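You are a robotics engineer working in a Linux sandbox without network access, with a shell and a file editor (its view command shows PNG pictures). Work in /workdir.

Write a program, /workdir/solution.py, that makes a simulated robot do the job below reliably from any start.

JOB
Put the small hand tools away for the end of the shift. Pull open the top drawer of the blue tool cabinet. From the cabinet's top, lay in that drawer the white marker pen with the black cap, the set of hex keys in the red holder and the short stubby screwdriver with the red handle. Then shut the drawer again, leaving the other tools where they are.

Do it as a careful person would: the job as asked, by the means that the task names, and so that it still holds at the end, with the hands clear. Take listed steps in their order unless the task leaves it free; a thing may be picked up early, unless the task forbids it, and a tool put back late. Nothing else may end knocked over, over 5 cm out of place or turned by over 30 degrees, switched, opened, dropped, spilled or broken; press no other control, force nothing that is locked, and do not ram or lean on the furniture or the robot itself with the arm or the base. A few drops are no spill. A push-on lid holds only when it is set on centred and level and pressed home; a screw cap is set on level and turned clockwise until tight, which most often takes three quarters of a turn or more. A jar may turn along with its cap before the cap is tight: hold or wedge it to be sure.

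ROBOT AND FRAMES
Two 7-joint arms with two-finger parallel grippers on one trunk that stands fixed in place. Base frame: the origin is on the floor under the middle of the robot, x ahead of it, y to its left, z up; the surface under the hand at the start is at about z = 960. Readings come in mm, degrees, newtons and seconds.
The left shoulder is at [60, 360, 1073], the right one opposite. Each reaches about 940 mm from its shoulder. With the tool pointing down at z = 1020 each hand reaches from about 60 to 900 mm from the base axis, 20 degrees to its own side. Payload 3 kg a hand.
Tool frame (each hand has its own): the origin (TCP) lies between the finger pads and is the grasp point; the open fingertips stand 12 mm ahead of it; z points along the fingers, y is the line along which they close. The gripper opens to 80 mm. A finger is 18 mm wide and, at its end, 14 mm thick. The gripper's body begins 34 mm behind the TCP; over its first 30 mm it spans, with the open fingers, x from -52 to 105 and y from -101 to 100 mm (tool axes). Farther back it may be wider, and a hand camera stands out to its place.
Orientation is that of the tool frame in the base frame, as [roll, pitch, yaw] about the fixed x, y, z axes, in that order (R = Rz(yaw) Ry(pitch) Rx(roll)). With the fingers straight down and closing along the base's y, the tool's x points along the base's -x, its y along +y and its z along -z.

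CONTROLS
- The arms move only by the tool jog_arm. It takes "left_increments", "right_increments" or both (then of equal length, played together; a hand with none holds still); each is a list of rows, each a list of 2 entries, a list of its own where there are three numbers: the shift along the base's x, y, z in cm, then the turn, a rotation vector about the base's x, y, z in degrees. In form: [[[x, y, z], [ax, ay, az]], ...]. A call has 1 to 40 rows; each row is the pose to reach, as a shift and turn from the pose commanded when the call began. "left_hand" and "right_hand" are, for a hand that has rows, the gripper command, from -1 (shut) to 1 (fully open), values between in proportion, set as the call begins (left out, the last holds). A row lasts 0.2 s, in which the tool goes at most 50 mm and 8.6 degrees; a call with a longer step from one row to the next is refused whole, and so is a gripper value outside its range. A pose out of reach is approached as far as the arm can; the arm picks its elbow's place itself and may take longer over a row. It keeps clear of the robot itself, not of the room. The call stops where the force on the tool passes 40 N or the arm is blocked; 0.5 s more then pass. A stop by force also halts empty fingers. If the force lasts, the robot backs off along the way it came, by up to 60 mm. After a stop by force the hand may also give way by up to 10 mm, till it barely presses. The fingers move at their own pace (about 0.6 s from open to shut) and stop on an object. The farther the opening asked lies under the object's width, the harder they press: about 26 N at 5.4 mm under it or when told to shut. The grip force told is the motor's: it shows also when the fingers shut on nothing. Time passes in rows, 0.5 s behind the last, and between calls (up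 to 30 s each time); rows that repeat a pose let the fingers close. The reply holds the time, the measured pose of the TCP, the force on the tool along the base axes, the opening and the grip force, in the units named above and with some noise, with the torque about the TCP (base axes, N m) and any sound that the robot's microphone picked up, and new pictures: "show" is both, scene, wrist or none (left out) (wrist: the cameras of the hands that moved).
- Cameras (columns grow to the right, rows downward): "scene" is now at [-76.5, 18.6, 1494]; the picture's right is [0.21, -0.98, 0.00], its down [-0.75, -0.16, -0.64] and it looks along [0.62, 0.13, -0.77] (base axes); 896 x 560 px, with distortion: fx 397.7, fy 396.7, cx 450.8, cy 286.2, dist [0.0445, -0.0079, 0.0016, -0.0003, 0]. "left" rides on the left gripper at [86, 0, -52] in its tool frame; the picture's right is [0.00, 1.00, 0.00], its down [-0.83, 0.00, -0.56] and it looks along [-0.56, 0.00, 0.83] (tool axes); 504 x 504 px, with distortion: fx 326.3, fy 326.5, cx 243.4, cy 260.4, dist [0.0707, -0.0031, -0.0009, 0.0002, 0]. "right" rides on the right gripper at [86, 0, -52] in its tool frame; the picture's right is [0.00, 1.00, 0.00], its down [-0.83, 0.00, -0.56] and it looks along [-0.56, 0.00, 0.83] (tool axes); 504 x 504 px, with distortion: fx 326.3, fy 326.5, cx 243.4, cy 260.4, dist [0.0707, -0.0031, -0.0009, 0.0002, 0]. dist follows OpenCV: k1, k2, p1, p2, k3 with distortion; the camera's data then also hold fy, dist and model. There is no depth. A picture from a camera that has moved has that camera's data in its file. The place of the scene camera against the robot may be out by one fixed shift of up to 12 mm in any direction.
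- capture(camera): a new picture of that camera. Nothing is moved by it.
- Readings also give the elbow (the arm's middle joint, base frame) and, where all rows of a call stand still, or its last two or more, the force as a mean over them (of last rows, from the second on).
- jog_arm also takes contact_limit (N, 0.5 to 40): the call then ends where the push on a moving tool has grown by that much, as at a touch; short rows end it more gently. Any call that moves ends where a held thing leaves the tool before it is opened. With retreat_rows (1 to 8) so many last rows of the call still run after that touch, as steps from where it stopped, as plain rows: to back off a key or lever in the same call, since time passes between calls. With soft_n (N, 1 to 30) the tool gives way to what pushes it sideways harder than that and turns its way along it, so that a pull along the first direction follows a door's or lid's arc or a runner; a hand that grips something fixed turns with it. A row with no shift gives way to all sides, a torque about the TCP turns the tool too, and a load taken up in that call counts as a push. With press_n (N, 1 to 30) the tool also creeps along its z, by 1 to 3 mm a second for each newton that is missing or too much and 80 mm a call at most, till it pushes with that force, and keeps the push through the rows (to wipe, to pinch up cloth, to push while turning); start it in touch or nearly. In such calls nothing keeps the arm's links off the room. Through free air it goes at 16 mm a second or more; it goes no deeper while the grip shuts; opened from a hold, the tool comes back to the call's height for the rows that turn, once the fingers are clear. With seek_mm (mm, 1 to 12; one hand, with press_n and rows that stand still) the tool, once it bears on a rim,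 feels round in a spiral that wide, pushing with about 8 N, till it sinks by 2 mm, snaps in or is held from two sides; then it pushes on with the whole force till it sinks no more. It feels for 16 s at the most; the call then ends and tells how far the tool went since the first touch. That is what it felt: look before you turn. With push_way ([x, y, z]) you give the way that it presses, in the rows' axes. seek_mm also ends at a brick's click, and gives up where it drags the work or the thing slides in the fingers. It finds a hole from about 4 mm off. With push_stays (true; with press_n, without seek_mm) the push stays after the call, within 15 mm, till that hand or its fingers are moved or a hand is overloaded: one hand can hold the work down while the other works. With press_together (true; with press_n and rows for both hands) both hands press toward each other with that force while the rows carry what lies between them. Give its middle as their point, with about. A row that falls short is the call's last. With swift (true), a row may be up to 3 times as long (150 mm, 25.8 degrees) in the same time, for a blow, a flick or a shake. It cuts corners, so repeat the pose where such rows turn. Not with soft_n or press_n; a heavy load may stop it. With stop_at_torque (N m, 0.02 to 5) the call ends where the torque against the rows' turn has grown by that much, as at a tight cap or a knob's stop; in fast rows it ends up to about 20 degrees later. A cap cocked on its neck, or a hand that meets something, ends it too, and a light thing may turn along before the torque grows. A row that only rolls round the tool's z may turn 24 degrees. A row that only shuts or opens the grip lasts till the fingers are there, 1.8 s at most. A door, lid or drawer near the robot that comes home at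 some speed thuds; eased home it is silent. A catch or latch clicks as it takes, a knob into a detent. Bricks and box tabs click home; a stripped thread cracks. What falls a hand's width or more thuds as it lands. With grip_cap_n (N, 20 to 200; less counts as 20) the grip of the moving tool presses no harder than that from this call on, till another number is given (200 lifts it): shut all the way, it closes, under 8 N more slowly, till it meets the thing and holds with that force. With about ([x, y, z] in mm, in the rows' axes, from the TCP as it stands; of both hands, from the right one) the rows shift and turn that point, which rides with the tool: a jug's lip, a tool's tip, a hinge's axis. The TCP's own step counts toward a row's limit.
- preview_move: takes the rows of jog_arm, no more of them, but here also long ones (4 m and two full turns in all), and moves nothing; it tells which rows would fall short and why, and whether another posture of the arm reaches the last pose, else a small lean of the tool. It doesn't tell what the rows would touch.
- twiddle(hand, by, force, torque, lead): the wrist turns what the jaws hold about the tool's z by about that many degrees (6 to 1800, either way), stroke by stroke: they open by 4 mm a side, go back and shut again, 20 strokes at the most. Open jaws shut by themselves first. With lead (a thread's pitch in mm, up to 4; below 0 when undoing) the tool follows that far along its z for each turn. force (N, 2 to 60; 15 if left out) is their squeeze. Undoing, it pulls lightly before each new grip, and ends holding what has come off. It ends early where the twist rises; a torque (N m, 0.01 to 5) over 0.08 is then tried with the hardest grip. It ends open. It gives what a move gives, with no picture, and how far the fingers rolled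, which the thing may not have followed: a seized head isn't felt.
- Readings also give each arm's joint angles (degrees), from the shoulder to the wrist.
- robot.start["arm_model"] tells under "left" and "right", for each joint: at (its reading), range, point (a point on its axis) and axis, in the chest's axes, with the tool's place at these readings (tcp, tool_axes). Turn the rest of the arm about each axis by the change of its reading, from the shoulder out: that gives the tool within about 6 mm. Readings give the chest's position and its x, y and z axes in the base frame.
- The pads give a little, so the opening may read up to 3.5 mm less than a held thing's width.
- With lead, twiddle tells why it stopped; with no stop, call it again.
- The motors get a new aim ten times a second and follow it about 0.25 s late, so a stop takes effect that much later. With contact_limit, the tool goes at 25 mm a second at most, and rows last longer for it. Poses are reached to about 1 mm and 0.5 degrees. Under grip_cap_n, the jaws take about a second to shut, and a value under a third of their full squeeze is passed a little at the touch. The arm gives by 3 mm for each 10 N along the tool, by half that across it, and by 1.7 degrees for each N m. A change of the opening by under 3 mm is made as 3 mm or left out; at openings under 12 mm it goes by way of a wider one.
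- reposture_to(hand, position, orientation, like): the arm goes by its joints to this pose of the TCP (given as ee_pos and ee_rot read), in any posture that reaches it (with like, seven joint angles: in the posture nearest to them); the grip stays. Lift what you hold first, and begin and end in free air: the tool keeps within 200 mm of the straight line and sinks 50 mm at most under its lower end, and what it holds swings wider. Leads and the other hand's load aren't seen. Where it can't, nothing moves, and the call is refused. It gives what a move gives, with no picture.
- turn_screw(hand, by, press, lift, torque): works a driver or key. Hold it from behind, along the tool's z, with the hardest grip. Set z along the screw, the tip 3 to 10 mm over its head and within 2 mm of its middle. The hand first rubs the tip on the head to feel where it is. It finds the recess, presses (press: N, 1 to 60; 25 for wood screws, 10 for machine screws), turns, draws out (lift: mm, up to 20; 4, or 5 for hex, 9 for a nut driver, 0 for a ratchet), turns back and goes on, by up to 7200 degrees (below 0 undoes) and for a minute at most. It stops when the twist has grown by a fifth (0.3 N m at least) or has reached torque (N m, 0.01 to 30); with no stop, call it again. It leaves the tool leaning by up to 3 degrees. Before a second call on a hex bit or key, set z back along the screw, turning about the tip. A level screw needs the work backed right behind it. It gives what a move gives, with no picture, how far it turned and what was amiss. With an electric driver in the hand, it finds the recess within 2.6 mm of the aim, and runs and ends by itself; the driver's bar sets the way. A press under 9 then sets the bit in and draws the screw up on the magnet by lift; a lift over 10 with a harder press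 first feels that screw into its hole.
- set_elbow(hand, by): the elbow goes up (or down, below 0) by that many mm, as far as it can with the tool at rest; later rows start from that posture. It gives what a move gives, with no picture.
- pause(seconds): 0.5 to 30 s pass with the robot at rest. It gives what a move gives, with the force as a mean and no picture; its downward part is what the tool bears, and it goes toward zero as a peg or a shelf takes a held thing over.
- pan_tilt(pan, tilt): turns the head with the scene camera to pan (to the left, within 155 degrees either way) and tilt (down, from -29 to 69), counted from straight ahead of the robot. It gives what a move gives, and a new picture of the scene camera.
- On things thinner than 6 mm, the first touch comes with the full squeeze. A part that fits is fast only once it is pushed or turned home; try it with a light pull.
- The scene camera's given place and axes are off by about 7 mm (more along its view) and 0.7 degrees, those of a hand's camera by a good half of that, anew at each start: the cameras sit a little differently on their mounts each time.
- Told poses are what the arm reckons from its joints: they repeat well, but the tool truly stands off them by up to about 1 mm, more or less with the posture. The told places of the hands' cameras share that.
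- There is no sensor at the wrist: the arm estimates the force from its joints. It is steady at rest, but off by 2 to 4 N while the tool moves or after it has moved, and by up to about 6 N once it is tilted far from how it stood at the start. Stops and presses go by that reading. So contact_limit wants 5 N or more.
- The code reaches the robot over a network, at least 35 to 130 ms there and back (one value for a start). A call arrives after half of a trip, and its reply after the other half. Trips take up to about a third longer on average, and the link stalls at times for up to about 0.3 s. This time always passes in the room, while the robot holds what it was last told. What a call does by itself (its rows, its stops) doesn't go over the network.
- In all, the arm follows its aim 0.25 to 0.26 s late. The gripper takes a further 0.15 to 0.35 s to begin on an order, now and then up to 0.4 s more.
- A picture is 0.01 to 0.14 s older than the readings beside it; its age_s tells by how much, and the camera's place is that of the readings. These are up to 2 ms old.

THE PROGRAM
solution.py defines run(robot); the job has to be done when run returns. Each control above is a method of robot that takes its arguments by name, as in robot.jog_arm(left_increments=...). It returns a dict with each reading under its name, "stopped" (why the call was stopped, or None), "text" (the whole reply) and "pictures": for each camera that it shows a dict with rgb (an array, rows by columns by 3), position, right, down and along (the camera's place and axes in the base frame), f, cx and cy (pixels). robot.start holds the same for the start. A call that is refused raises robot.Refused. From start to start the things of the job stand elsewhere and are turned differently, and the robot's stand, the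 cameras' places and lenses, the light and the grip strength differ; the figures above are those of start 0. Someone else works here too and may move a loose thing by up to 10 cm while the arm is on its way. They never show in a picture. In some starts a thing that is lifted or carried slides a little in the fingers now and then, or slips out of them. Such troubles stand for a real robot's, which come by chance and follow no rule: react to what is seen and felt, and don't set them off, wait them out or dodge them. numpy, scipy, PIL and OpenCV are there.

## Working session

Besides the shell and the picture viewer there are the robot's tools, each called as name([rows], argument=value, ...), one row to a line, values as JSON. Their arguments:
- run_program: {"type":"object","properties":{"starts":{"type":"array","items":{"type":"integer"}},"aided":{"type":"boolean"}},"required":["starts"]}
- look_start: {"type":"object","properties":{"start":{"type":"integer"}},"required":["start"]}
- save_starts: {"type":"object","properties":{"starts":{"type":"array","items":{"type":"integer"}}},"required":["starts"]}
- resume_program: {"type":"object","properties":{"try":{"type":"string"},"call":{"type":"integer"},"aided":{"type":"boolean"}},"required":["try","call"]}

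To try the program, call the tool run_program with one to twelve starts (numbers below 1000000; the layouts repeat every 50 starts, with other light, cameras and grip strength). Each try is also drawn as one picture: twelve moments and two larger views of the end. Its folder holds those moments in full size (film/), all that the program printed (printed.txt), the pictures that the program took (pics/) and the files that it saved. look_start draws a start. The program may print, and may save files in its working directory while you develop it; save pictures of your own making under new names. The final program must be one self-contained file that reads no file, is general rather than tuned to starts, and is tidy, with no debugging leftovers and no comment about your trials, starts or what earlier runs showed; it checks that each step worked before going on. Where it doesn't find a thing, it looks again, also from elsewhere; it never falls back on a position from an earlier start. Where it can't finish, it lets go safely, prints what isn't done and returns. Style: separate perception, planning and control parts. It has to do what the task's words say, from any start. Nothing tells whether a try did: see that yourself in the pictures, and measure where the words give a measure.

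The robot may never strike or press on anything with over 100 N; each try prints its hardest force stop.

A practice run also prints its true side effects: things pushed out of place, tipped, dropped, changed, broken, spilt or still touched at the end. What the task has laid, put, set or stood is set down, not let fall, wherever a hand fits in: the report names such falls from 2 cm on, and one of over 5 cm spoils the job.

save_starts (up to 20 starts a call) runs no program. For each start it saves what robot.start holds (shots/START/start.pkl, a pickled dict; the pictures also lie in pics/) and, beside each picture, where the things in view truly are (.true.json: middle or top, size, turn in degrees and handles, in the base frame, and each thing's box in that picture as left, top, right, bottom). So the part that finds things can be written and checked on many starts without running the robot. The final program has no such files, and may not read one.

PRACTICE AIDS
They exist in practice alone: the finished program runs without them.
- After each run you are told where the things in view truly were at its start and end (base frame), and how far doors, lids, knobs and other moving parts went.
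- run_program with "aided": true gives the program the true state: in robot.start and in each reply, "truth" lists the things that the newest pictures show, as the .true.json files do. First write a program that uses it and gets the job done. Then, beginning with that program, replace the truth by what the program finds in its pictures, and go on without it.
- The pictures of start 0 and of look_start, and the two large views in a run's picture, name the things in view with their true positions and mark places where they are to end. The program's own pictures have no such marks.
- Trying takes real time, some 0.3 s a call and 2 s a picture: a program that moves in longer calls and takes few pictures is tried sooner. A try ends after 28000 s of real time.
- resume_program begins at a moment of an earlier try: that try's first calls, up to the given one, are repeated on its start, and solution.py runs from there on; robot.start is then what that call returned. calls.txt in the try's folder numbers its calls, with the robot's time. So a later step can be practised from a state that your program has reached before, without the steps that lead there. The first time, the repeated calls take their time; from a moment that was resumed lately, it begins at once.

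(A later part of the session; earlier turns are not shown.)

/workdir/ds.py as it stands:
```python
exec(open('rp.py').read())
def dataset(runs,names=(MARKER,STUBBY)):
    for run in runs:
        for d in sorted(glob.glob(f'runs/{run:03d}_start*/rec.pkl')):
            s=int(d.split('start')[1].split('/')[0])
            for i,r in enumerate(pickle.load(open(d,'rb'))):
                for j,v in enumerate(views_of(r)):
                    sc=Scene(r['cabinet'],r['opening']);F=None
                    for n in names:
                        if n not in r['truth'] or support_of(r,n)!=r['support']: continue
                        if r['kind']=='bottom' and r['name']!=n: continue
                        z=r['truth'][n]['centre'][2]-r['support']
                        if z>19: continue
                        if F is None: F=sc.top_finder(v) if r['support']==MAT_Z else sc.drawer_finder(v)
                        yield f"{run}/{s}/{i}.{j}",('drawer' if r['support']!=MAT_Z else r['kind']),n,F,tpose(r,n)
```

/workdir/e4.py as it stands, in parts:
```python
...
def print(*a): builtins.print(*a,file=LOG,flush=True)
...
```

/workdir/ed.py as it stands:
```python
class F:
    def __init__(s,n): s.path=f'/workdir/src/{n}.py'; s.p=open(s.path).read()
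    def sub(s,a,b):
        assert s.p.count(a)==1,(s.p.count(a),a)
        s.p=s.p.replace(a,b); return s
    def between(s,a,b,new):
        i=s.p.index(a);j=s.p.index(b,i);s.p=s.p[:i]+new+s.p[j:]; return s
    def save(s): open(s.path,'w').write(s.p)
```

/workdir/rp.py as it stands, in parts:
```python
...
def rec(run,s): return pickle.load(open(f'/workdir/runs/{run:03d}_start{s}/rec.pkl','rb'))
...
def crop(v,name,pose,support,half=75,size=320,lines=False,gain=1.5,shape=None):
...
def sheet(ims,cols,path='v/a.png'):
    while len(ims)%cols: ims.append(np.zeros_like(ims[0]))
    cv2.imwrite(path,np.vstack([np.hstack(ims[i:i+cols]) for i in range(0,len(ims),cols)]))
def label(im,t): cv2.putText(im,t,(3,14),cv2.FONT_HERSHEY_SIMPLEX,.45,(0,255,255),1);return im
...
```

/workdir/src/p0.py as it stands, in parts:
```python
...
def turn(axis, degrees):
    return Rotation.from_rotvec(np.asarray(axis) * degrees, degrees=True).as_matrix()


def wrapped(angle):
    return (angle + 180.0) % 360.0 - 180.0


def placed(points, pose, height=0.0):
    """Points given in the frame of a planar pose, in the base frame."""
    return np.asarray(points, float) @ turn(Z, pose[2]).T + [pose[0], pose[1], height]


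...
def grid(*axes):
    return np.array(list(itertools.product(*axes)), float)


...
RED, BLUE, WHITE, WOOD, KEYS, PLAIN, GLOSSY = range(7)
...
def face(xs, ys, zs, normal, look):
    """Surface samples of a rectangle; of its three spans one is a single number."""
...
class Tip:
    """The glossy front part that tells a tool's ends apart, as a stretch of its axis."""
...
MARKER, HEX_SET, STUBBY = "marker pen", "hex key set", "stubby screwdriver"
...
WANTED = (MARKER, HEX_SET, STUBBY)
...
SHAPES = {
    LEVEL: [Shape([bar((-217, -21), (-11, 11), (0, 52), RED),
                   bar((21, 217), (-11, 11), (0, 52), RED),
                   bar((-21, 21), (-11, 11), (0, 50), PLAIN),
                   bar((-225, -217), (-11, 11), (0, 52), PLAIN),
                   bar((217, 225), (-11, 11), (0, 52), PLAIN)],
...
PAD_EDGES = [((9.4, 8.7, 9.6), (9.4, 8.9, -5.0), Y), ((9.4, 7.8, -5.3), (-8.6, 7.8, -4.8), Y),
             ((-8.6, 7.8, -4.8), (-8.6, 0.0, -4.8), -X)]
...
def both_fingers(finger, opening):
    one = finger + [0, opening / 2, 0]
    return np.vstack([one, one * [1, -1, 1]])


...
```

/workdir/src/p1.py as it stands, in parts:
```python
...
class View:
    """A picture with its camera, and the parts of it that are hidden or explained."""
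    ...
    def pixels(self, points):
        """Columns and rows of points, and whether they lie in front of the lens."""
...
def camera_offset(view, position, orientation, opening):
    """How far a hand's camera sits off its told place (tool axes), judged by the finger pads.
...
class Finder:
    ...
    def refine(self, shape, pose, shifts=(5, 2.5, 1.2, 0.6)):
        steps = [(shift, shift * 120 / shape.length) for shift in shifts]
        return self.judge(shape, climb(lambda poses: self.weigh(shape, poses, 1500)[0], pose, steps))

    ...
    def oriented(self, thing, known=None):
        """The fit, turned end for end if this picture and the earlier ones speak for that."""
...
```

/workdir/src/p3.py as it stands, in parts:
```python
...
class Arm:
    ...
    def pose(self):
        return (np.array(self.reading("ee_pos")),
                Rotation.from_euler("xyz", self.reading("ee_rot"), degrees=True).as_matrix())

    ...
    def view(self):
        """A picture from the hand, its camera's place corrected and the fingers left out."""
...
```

View /workdir/v/a.png

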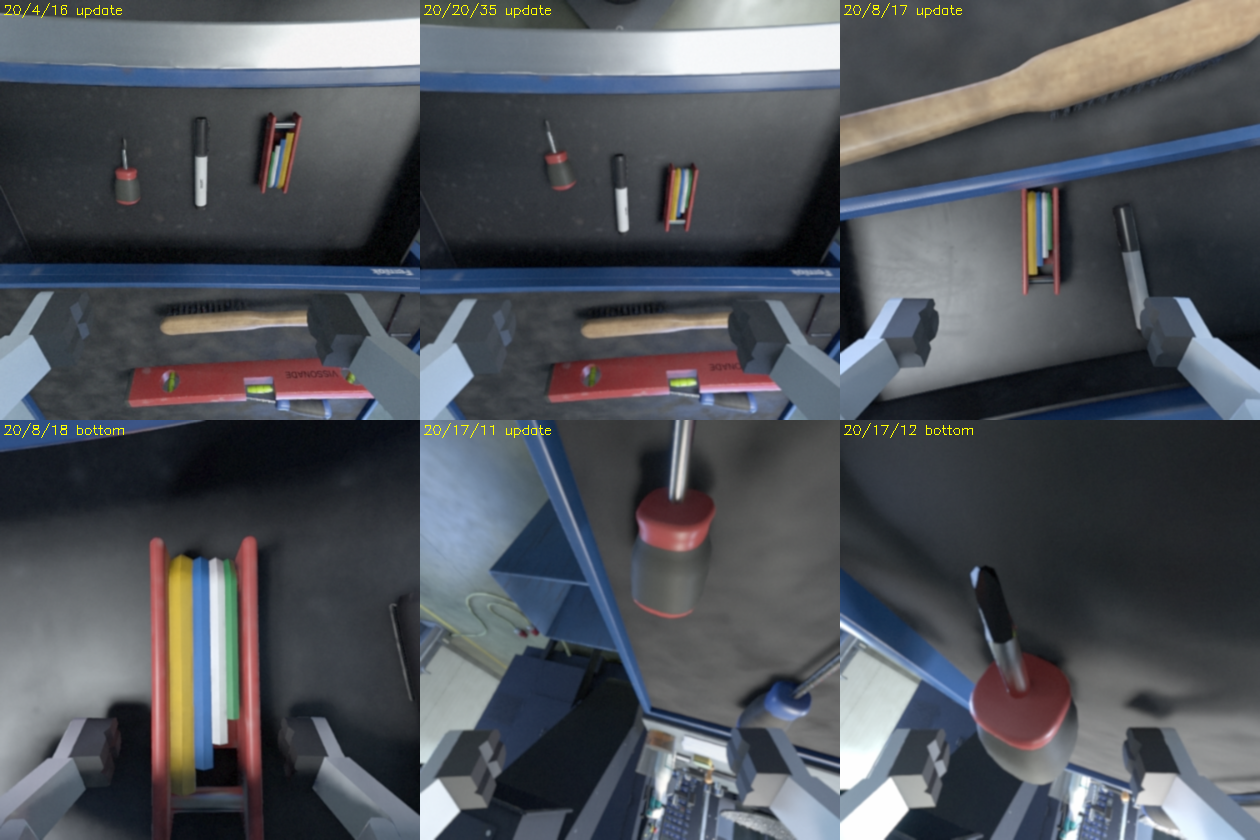

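```bash
cd /workdir; python - <<'EOF'
from ed import F
f=F('p0')
f.sub('''                     face((-27, 27), (-11, 11), 26, Z, KEYS)],
                    RED, (0, 0, 26), 0.3, clue=KEYS,
''','''                     face((-41, 31), (-11, -4), 24, Z, KEYS),
                     face((-41, 23), (-4, 1.5), 24, Z, KEYS),
                     face((-41, 11), (1.5, 10), 24, Z, KEYS)],
                    RED, (-10, 0, 24), 0.3, clue=KEYS, pivot=0,
''')
f.sub("(0, -12, 12, -24, 24)","HEX_PLACES").sub("(0, -14, 14)","HEX_PLACES")
f.sub("WANTED = (MARKER, HEX_SET, STUBBY)\n","WANTED = (MARKER, HEX_SET, STUBBY)\nHEX_PLACES = {-2: 0, -11: 0.6, 7: 0.9, -20: 3.5}  # it is heavy, and swings down if held off its middle\n")
f.sub("(-27, -32, -21)","{-27: 0, -32: 0.4, -21: 0.7}").sub("(-2, -14, 8, -28, 30, -42)","{-2: 0, -14: 0.3, 8: 0.6, -28: 1, 30: 1.4, -42: 2}")
f.sub("    places: tuple  # along the axis, the best one first\n","    places: dict  # along the axis, with what speaks against each\n")
f.sub("    pivot: float  # turned end for end about this x, the coloured parts look much the same\n","")
f.sub("hold=None, tip=None):","hold=None, pivot=None, tip=None):").sub("        self.tip = tip\n","        self.pivot = pivot  # turned end for end about this x, it looks much the same\n        self.tip = tip\n")
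f.sub("tip=Tip((10, 0, 13.3), (27, 0, 11.8), 5, -21)","pivot=-21, tip=Tip((10, 0, 13.3), (27, 0, 11.8), 5)").sub("tip=Tip((34, 0, 9), (62, 0, 9), 13, -20)","pivot=-20, tip=Tip((34, 0, 9), (62, 0, 9), 13)")
f.save()
f=F('p1')
f.sub("        if tip is None:\n","        if shape.pivot is None:\n").sub("2 * tip.pivot","2 * shape.pivot")
f.sub("for sign, fit in ((1, thing), (-1, other)):","for sign, fit in ((1, thing), (-1, other)) if tip else ():")
f.sub("        odds = 3 * (thing.match - other.match)\n","        odds = (3 if tip else 12) * (thing.match - other.match)\n")
f.save()
f=F('p2')
f.between("    choices = grid(range(len(hold.places))","\n    attitudes",'''    choices = list(itertools.product(hold.places, depths))
    spots = placed([[place, 0, hold.height] for place, _ in choices], thing.pose, thing.support)
    bites = np.array([bite for _, bite in choices])
    grip_costs = np.array([hold.places[place] + 0.6 * depths.index(bite) ** 2 for place, bite in choices])
''').save()
EOF
cat > u8.py <<'EOF'
exec(open('ds.py').read())
import collections
E=collections.defaultdict(list)
for tag,kind,n,F,tp in dataset(eval(sys.argv[1]),WANTED):
    S=SHAPES[n][0];a=F.refine(S,tp+[1.5,-1.5,0],(2.5,1.2,.6))
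    if a.seen<.6 or a.match<.2: continue
    o=F.oriented(a)
    g=next(iter(S.hold.places))
    e=(placed([[g,0,0]],a.pose)[0]-placed([[g,0,0]],tp)[0])@turn(Z,tp[2])
    cam=(F.view.position-placed([[0,0,0]],tp)[0])@turn(Z,tp[2])
    E[n,kind].append([e[0]*np.sign(cam[0]),e[1],wrapped(a.pose[2]-tp[2]),a.match,abs(wrapped(o.pose[2]-tp[2]))>90])
for k in sorted(E):
    e=np.array(E[k],float);print(k,len(e),'toward-cam mean %.1f sd %.1f max %.1f | lat sd %.1f max %.1f | yaw sd %.1f max %.0f | match %.2f min %.2f | flips %d'%(e[:,0].mean(),e[:,0].std(),abs(e[:,0]).max(),e[:,1].std(),abs(e[:,1]).max(),e[:,2].std(),abs(e[:,2]).max(),e[:,3].mean(),e[:,3].min(),e[:,4].sum()))
EOF
python u8.py "[17,19,20]"
```

```text
('hex key set', 'bottom') 15 toward-cam mean 1.4 sd 4.8 max 14.8 | lat sd 1.6 max 5.4 | yaw sd 0.7 max 2 | match 0.73 min 0.35 | flips 1
('hex key set', 'drawer') 53 toward-cam mean 1.1 sd 2.4 max 10.3 | lat sd 1.1 max 4.2 | yaw sd 0.6 max 1 | match 0.84 min 0.44 | flips 0
('hex key set', 'survey') 36 toward-cam mean 2.0 sd 3.7 max 15.9 | lat sd 4.4 max 16.9 | yaw sd 1.2 max 4 | match 0.82 min 0.64 | flips 1
('hex key set', 'update') 26 toward-cam mean 0.4 sd 1.7 max 5.0 | lat sd 1.1 max 5.6 | yaw sd 0.5 max 1 | match 0.90 min 0.74 | flips 0
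('marker pen', 'bottom') 16 toward-cam mean 0.8 sd 2.2 max 6.6 | lat sd 2.1 max 4.8 | yaw sd 2.3 max 7 | match 0.70 min 0.61 | flips 0
('marker pen', 'drawer') 68 toward-cam mean 0.8 sd 2.2 max 9.8 | lat sd 1.5 max 3.5 | yaw sd 1.0 max 3 | match 0.77 min 0.40 | flips 1
('marker pen', 'survey') 30 toward-cam mean 1.0 sd 3.8 max 12.4 | lat sd 2.3 max 5.3 | yaw sd 0.6 max 2 | match 0.82 min 0.60 | flips 0
('marker pen', 'update') 29 toward-cam mean 0.9 sd 1.8 max 6.6 | lat sd 1.5 max 3.4 | yaw sd 0.7 max 2 | match 0.74 min 0.62 | flips 0
('stubby screwdriver', 'bottom') 13 toward-cam mean -0.1 sd 3.6 max 10.0 | lat sd 5.7 max 20.0 | yaw sd 10.7 max 29 | match 0.75 min 0.42 | flips 1
('stubby screwdriver', 'drawer') 24 toward-cam mean -0.1 sd 1.8 max 3.4 | lat sd 1.9 max 6.0 | yaw sd 3.7 max 14 | match 0.65 min 0.48 | flips 1
('stubby screwdriver', 'survey') 37 toward-cam mean 0.6 sd 2.9 max 8.8 | lat sd 4.2 max 10.4 | yaw sd 4.4 max 10 | match 0.76 min 0.59 | flips 0
('stubby screwdriver', 'update') 22 toward-cam mean -0.5 sd 5.4 max 22.1 | lat sd 2.8 max 9.1 | yaw sd 2.2 max 6 | match 0.73 min 0.52 | flips 0
```

```bash
cd /workdir; cat > u9.py <<'EOF'
exec(open('ds.py').read())
ims=[]
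for tag,kind,n,F,tp in dataset(eval(sys.argv[1]),(STUBBY,)):
    if kind!='update': continue
    S=SHAPES[n][0];a=F.refine(S,tp+[1.5,-1.5,0],(2.5,1.2,.6))
    if a.seen<.6 or a.match<.2: continue
    e=(placed([[-27,0,0]],a.pose)[0]-placed([[-27,0,0]],tp)[0])@turn(Z,tp[2])
    cam=(F.view.position-placed([[0,0,0]],tp,F.support)[0])@turn(Z,tp[2])
    if np.hypot(*e[:2])>3.5:
        print(tag,e,cam,a.match)
        ims+= [label(crop(F.view,n,p,F.support,lines=True,half=60),tag+t) for p,t in((tp,' true'),(a.pose,' fit'))]
sheet(ims[:12],4)
EOF
python u9.py "[17,19,20]"
```

```text
17/1/6.0 [22.1 -9.1  0. ] [-266.2 -291.5  116.1] 0.5174478195224445
20/17/11.0 [ 9.3 -7.8  0. ] [ 78.2 -22.2 103.7] 0.7579025423615188
20/17/13.0 [ 6.6 -6.5  0. ] [ 59.3 -67.2 100. ] 0.7267561369058202
```

View /workdir/v/a.png

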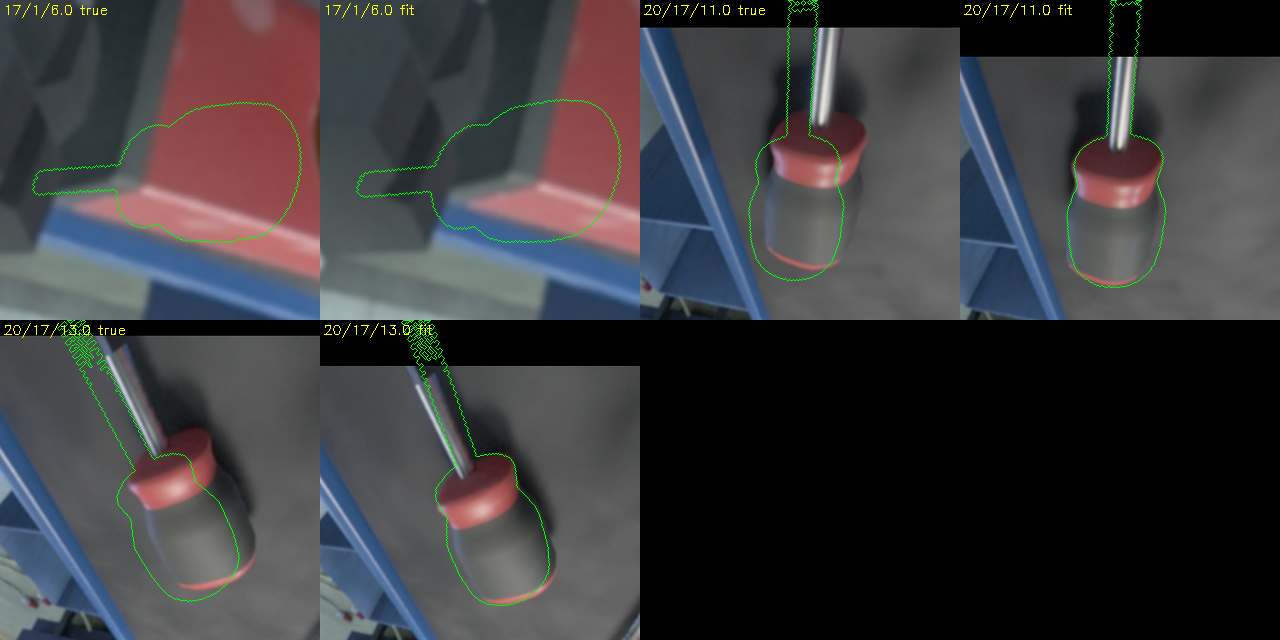

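```bash
cd /workdir; cat > u10.py <<'EOF'
exec(open('rp.py').read())
run=int(sys.argv[1])
for s in sys.argv[2:]:
  out={'left':[],'right':[]}
  for i,r in enumerate(rec(run,int(s))):
    for m in r['views']:
        if m['width']<78: continue
        o=camera_offset(View(m['picture']),*m['pose'],m['width'])
        out[m['side']].append(f"{i}:{o}")
        used=(m['position']-m['picture']['position'])@m['pose'][1]
        out[m['side']+'u']=used
  for k in('left','right'): print(s,k,'used',out[k+'u'],' '.join(out[k][:8]).replace('  ',' '))
EOF
python u10.py 20 17 6 5 7; python u10.py 19 17
```

```text
17 left used [-0.1 -0.5 -2.1] 0:[-0.4 -0.3 -2.1] 14:[-0.1 -0.9 -1.5] 16:[ 1.1 -0.5 -2.3]
17 right used [5.2 7.2 0.3] 0:[-1.9 1.9 4.1] 1:[-2.3 2.2 3.9] 2:[ 5.6 7.5 -0.1] 4:[ 5.5 7.2 -0.1] 5:[5.2 7.2 0.3] 7:[-2.4 2.3 3.8] 8:[-2.3 1.9 4.4] 10:[-2.4 1.9 4.2]
6 left used [-3.  -1.5  4.9] 0:[-3. -1.5 4.9]
6 right used [0.5 1.6 3.3] 0:[0.5 1.6 3.6] 1:[0.3 2.5 3.2] 2:[ 8.5 -2.5 -1.4] 4:[0.5 2.8 3.3] 5:[0.5 1.6 3.3] 7:[0.3 2.5 3.2] 8:[0.2 2.9 3.5] 10:[0.3 2.9 3.2]
5 left used [-4.   2.5  3. ] 0:[-4.  2.5 3. ]
5 right used [-2.7  0.9  4.8] 0:[-3.6 0.7 4.8] 1:[-2.4 1.4 4.8] 2:[-2.7 0.6 4.6] 4:[-2.4 1.1 4.8] 5:[-2.9 0.9 4.7] 7:[-2.5 1.5 4.7] 8:[-2.9 0.8 4.7] 10:[-2.4 1.2 5. ]
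7 left used [-0.6  4.7 10.7] 0:[-0.6 4.7 10.7]
7 right used [-4.9  1.6  2.7] 0:[-4.9 0.9 2.9] 1:[-5.5 1.6 2.7] 2:[-4.2 1.6 2.6] 4:[-5.  1.6 2.3] 5:[-4.4 1.2 2.8] 7:[-5.2 1.5 3.1] 8:[ 2.3 6.5 -1.4] 10:[ 2.6 6.2 -1.5]
17 left used [-0.4 -0.1 -2.1] 0:[-0.4 -0.1 -2.1]
17 right used [-2.4  2.5  4. ] 0:[-2.1 1.9 4. ] 1:[-2.5 2.5 3.7] 2:[-2.4 2.6 4.1]
```

```bash
cd /workdir; cat > u11.py <<'EOF'
exec(open('rp.py').read())
ims=[]
for s,i,offs in ((17,2,([-2.3,2.1,4],[5.5,7.3,0])),(17,1,([-2.3,2.1,4],[5.5,7.3,0])),(7,8,([-5,1.5,2.7],[2.3,6.5,-1.4]))):
    m=rec(20,s)[i]['views'][-1];p,R=m['pose'];k=5
    im=(255*(np.asarray(m['picture']['rgb'])[...,::-1]/255)**(1/1.4)).astype(np.uint8)
    big=cv2.resize(im,None,fx=k,fy=k,interpolation=cv2.INTER_CUBIC)
    for o,c in zip(offs,((0,255,0),(0,0,255))):
        v=View(m['picture'],R@np.array(o))
        for a,b,_ in PAD_EDGES:
            P=both_fingers(np.array([a,b]),m['width'])@R.T+p;u,w,_=v.pixels(P)
            for j in(0,2): cv2.line(big,(int((u[j]+.5)*k),int((w[j]+.5)*k)),(int((u[j+1]+.5)*k),int((w[j+1]+.5)*k)),c,1)
    ims+=[big[340*k:420*k,20*k:148*k],big[340*k:420*k,350*k:478*k]]
sheet(ims,2)
EOF
python u11.py
```

```text
(no output)
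```

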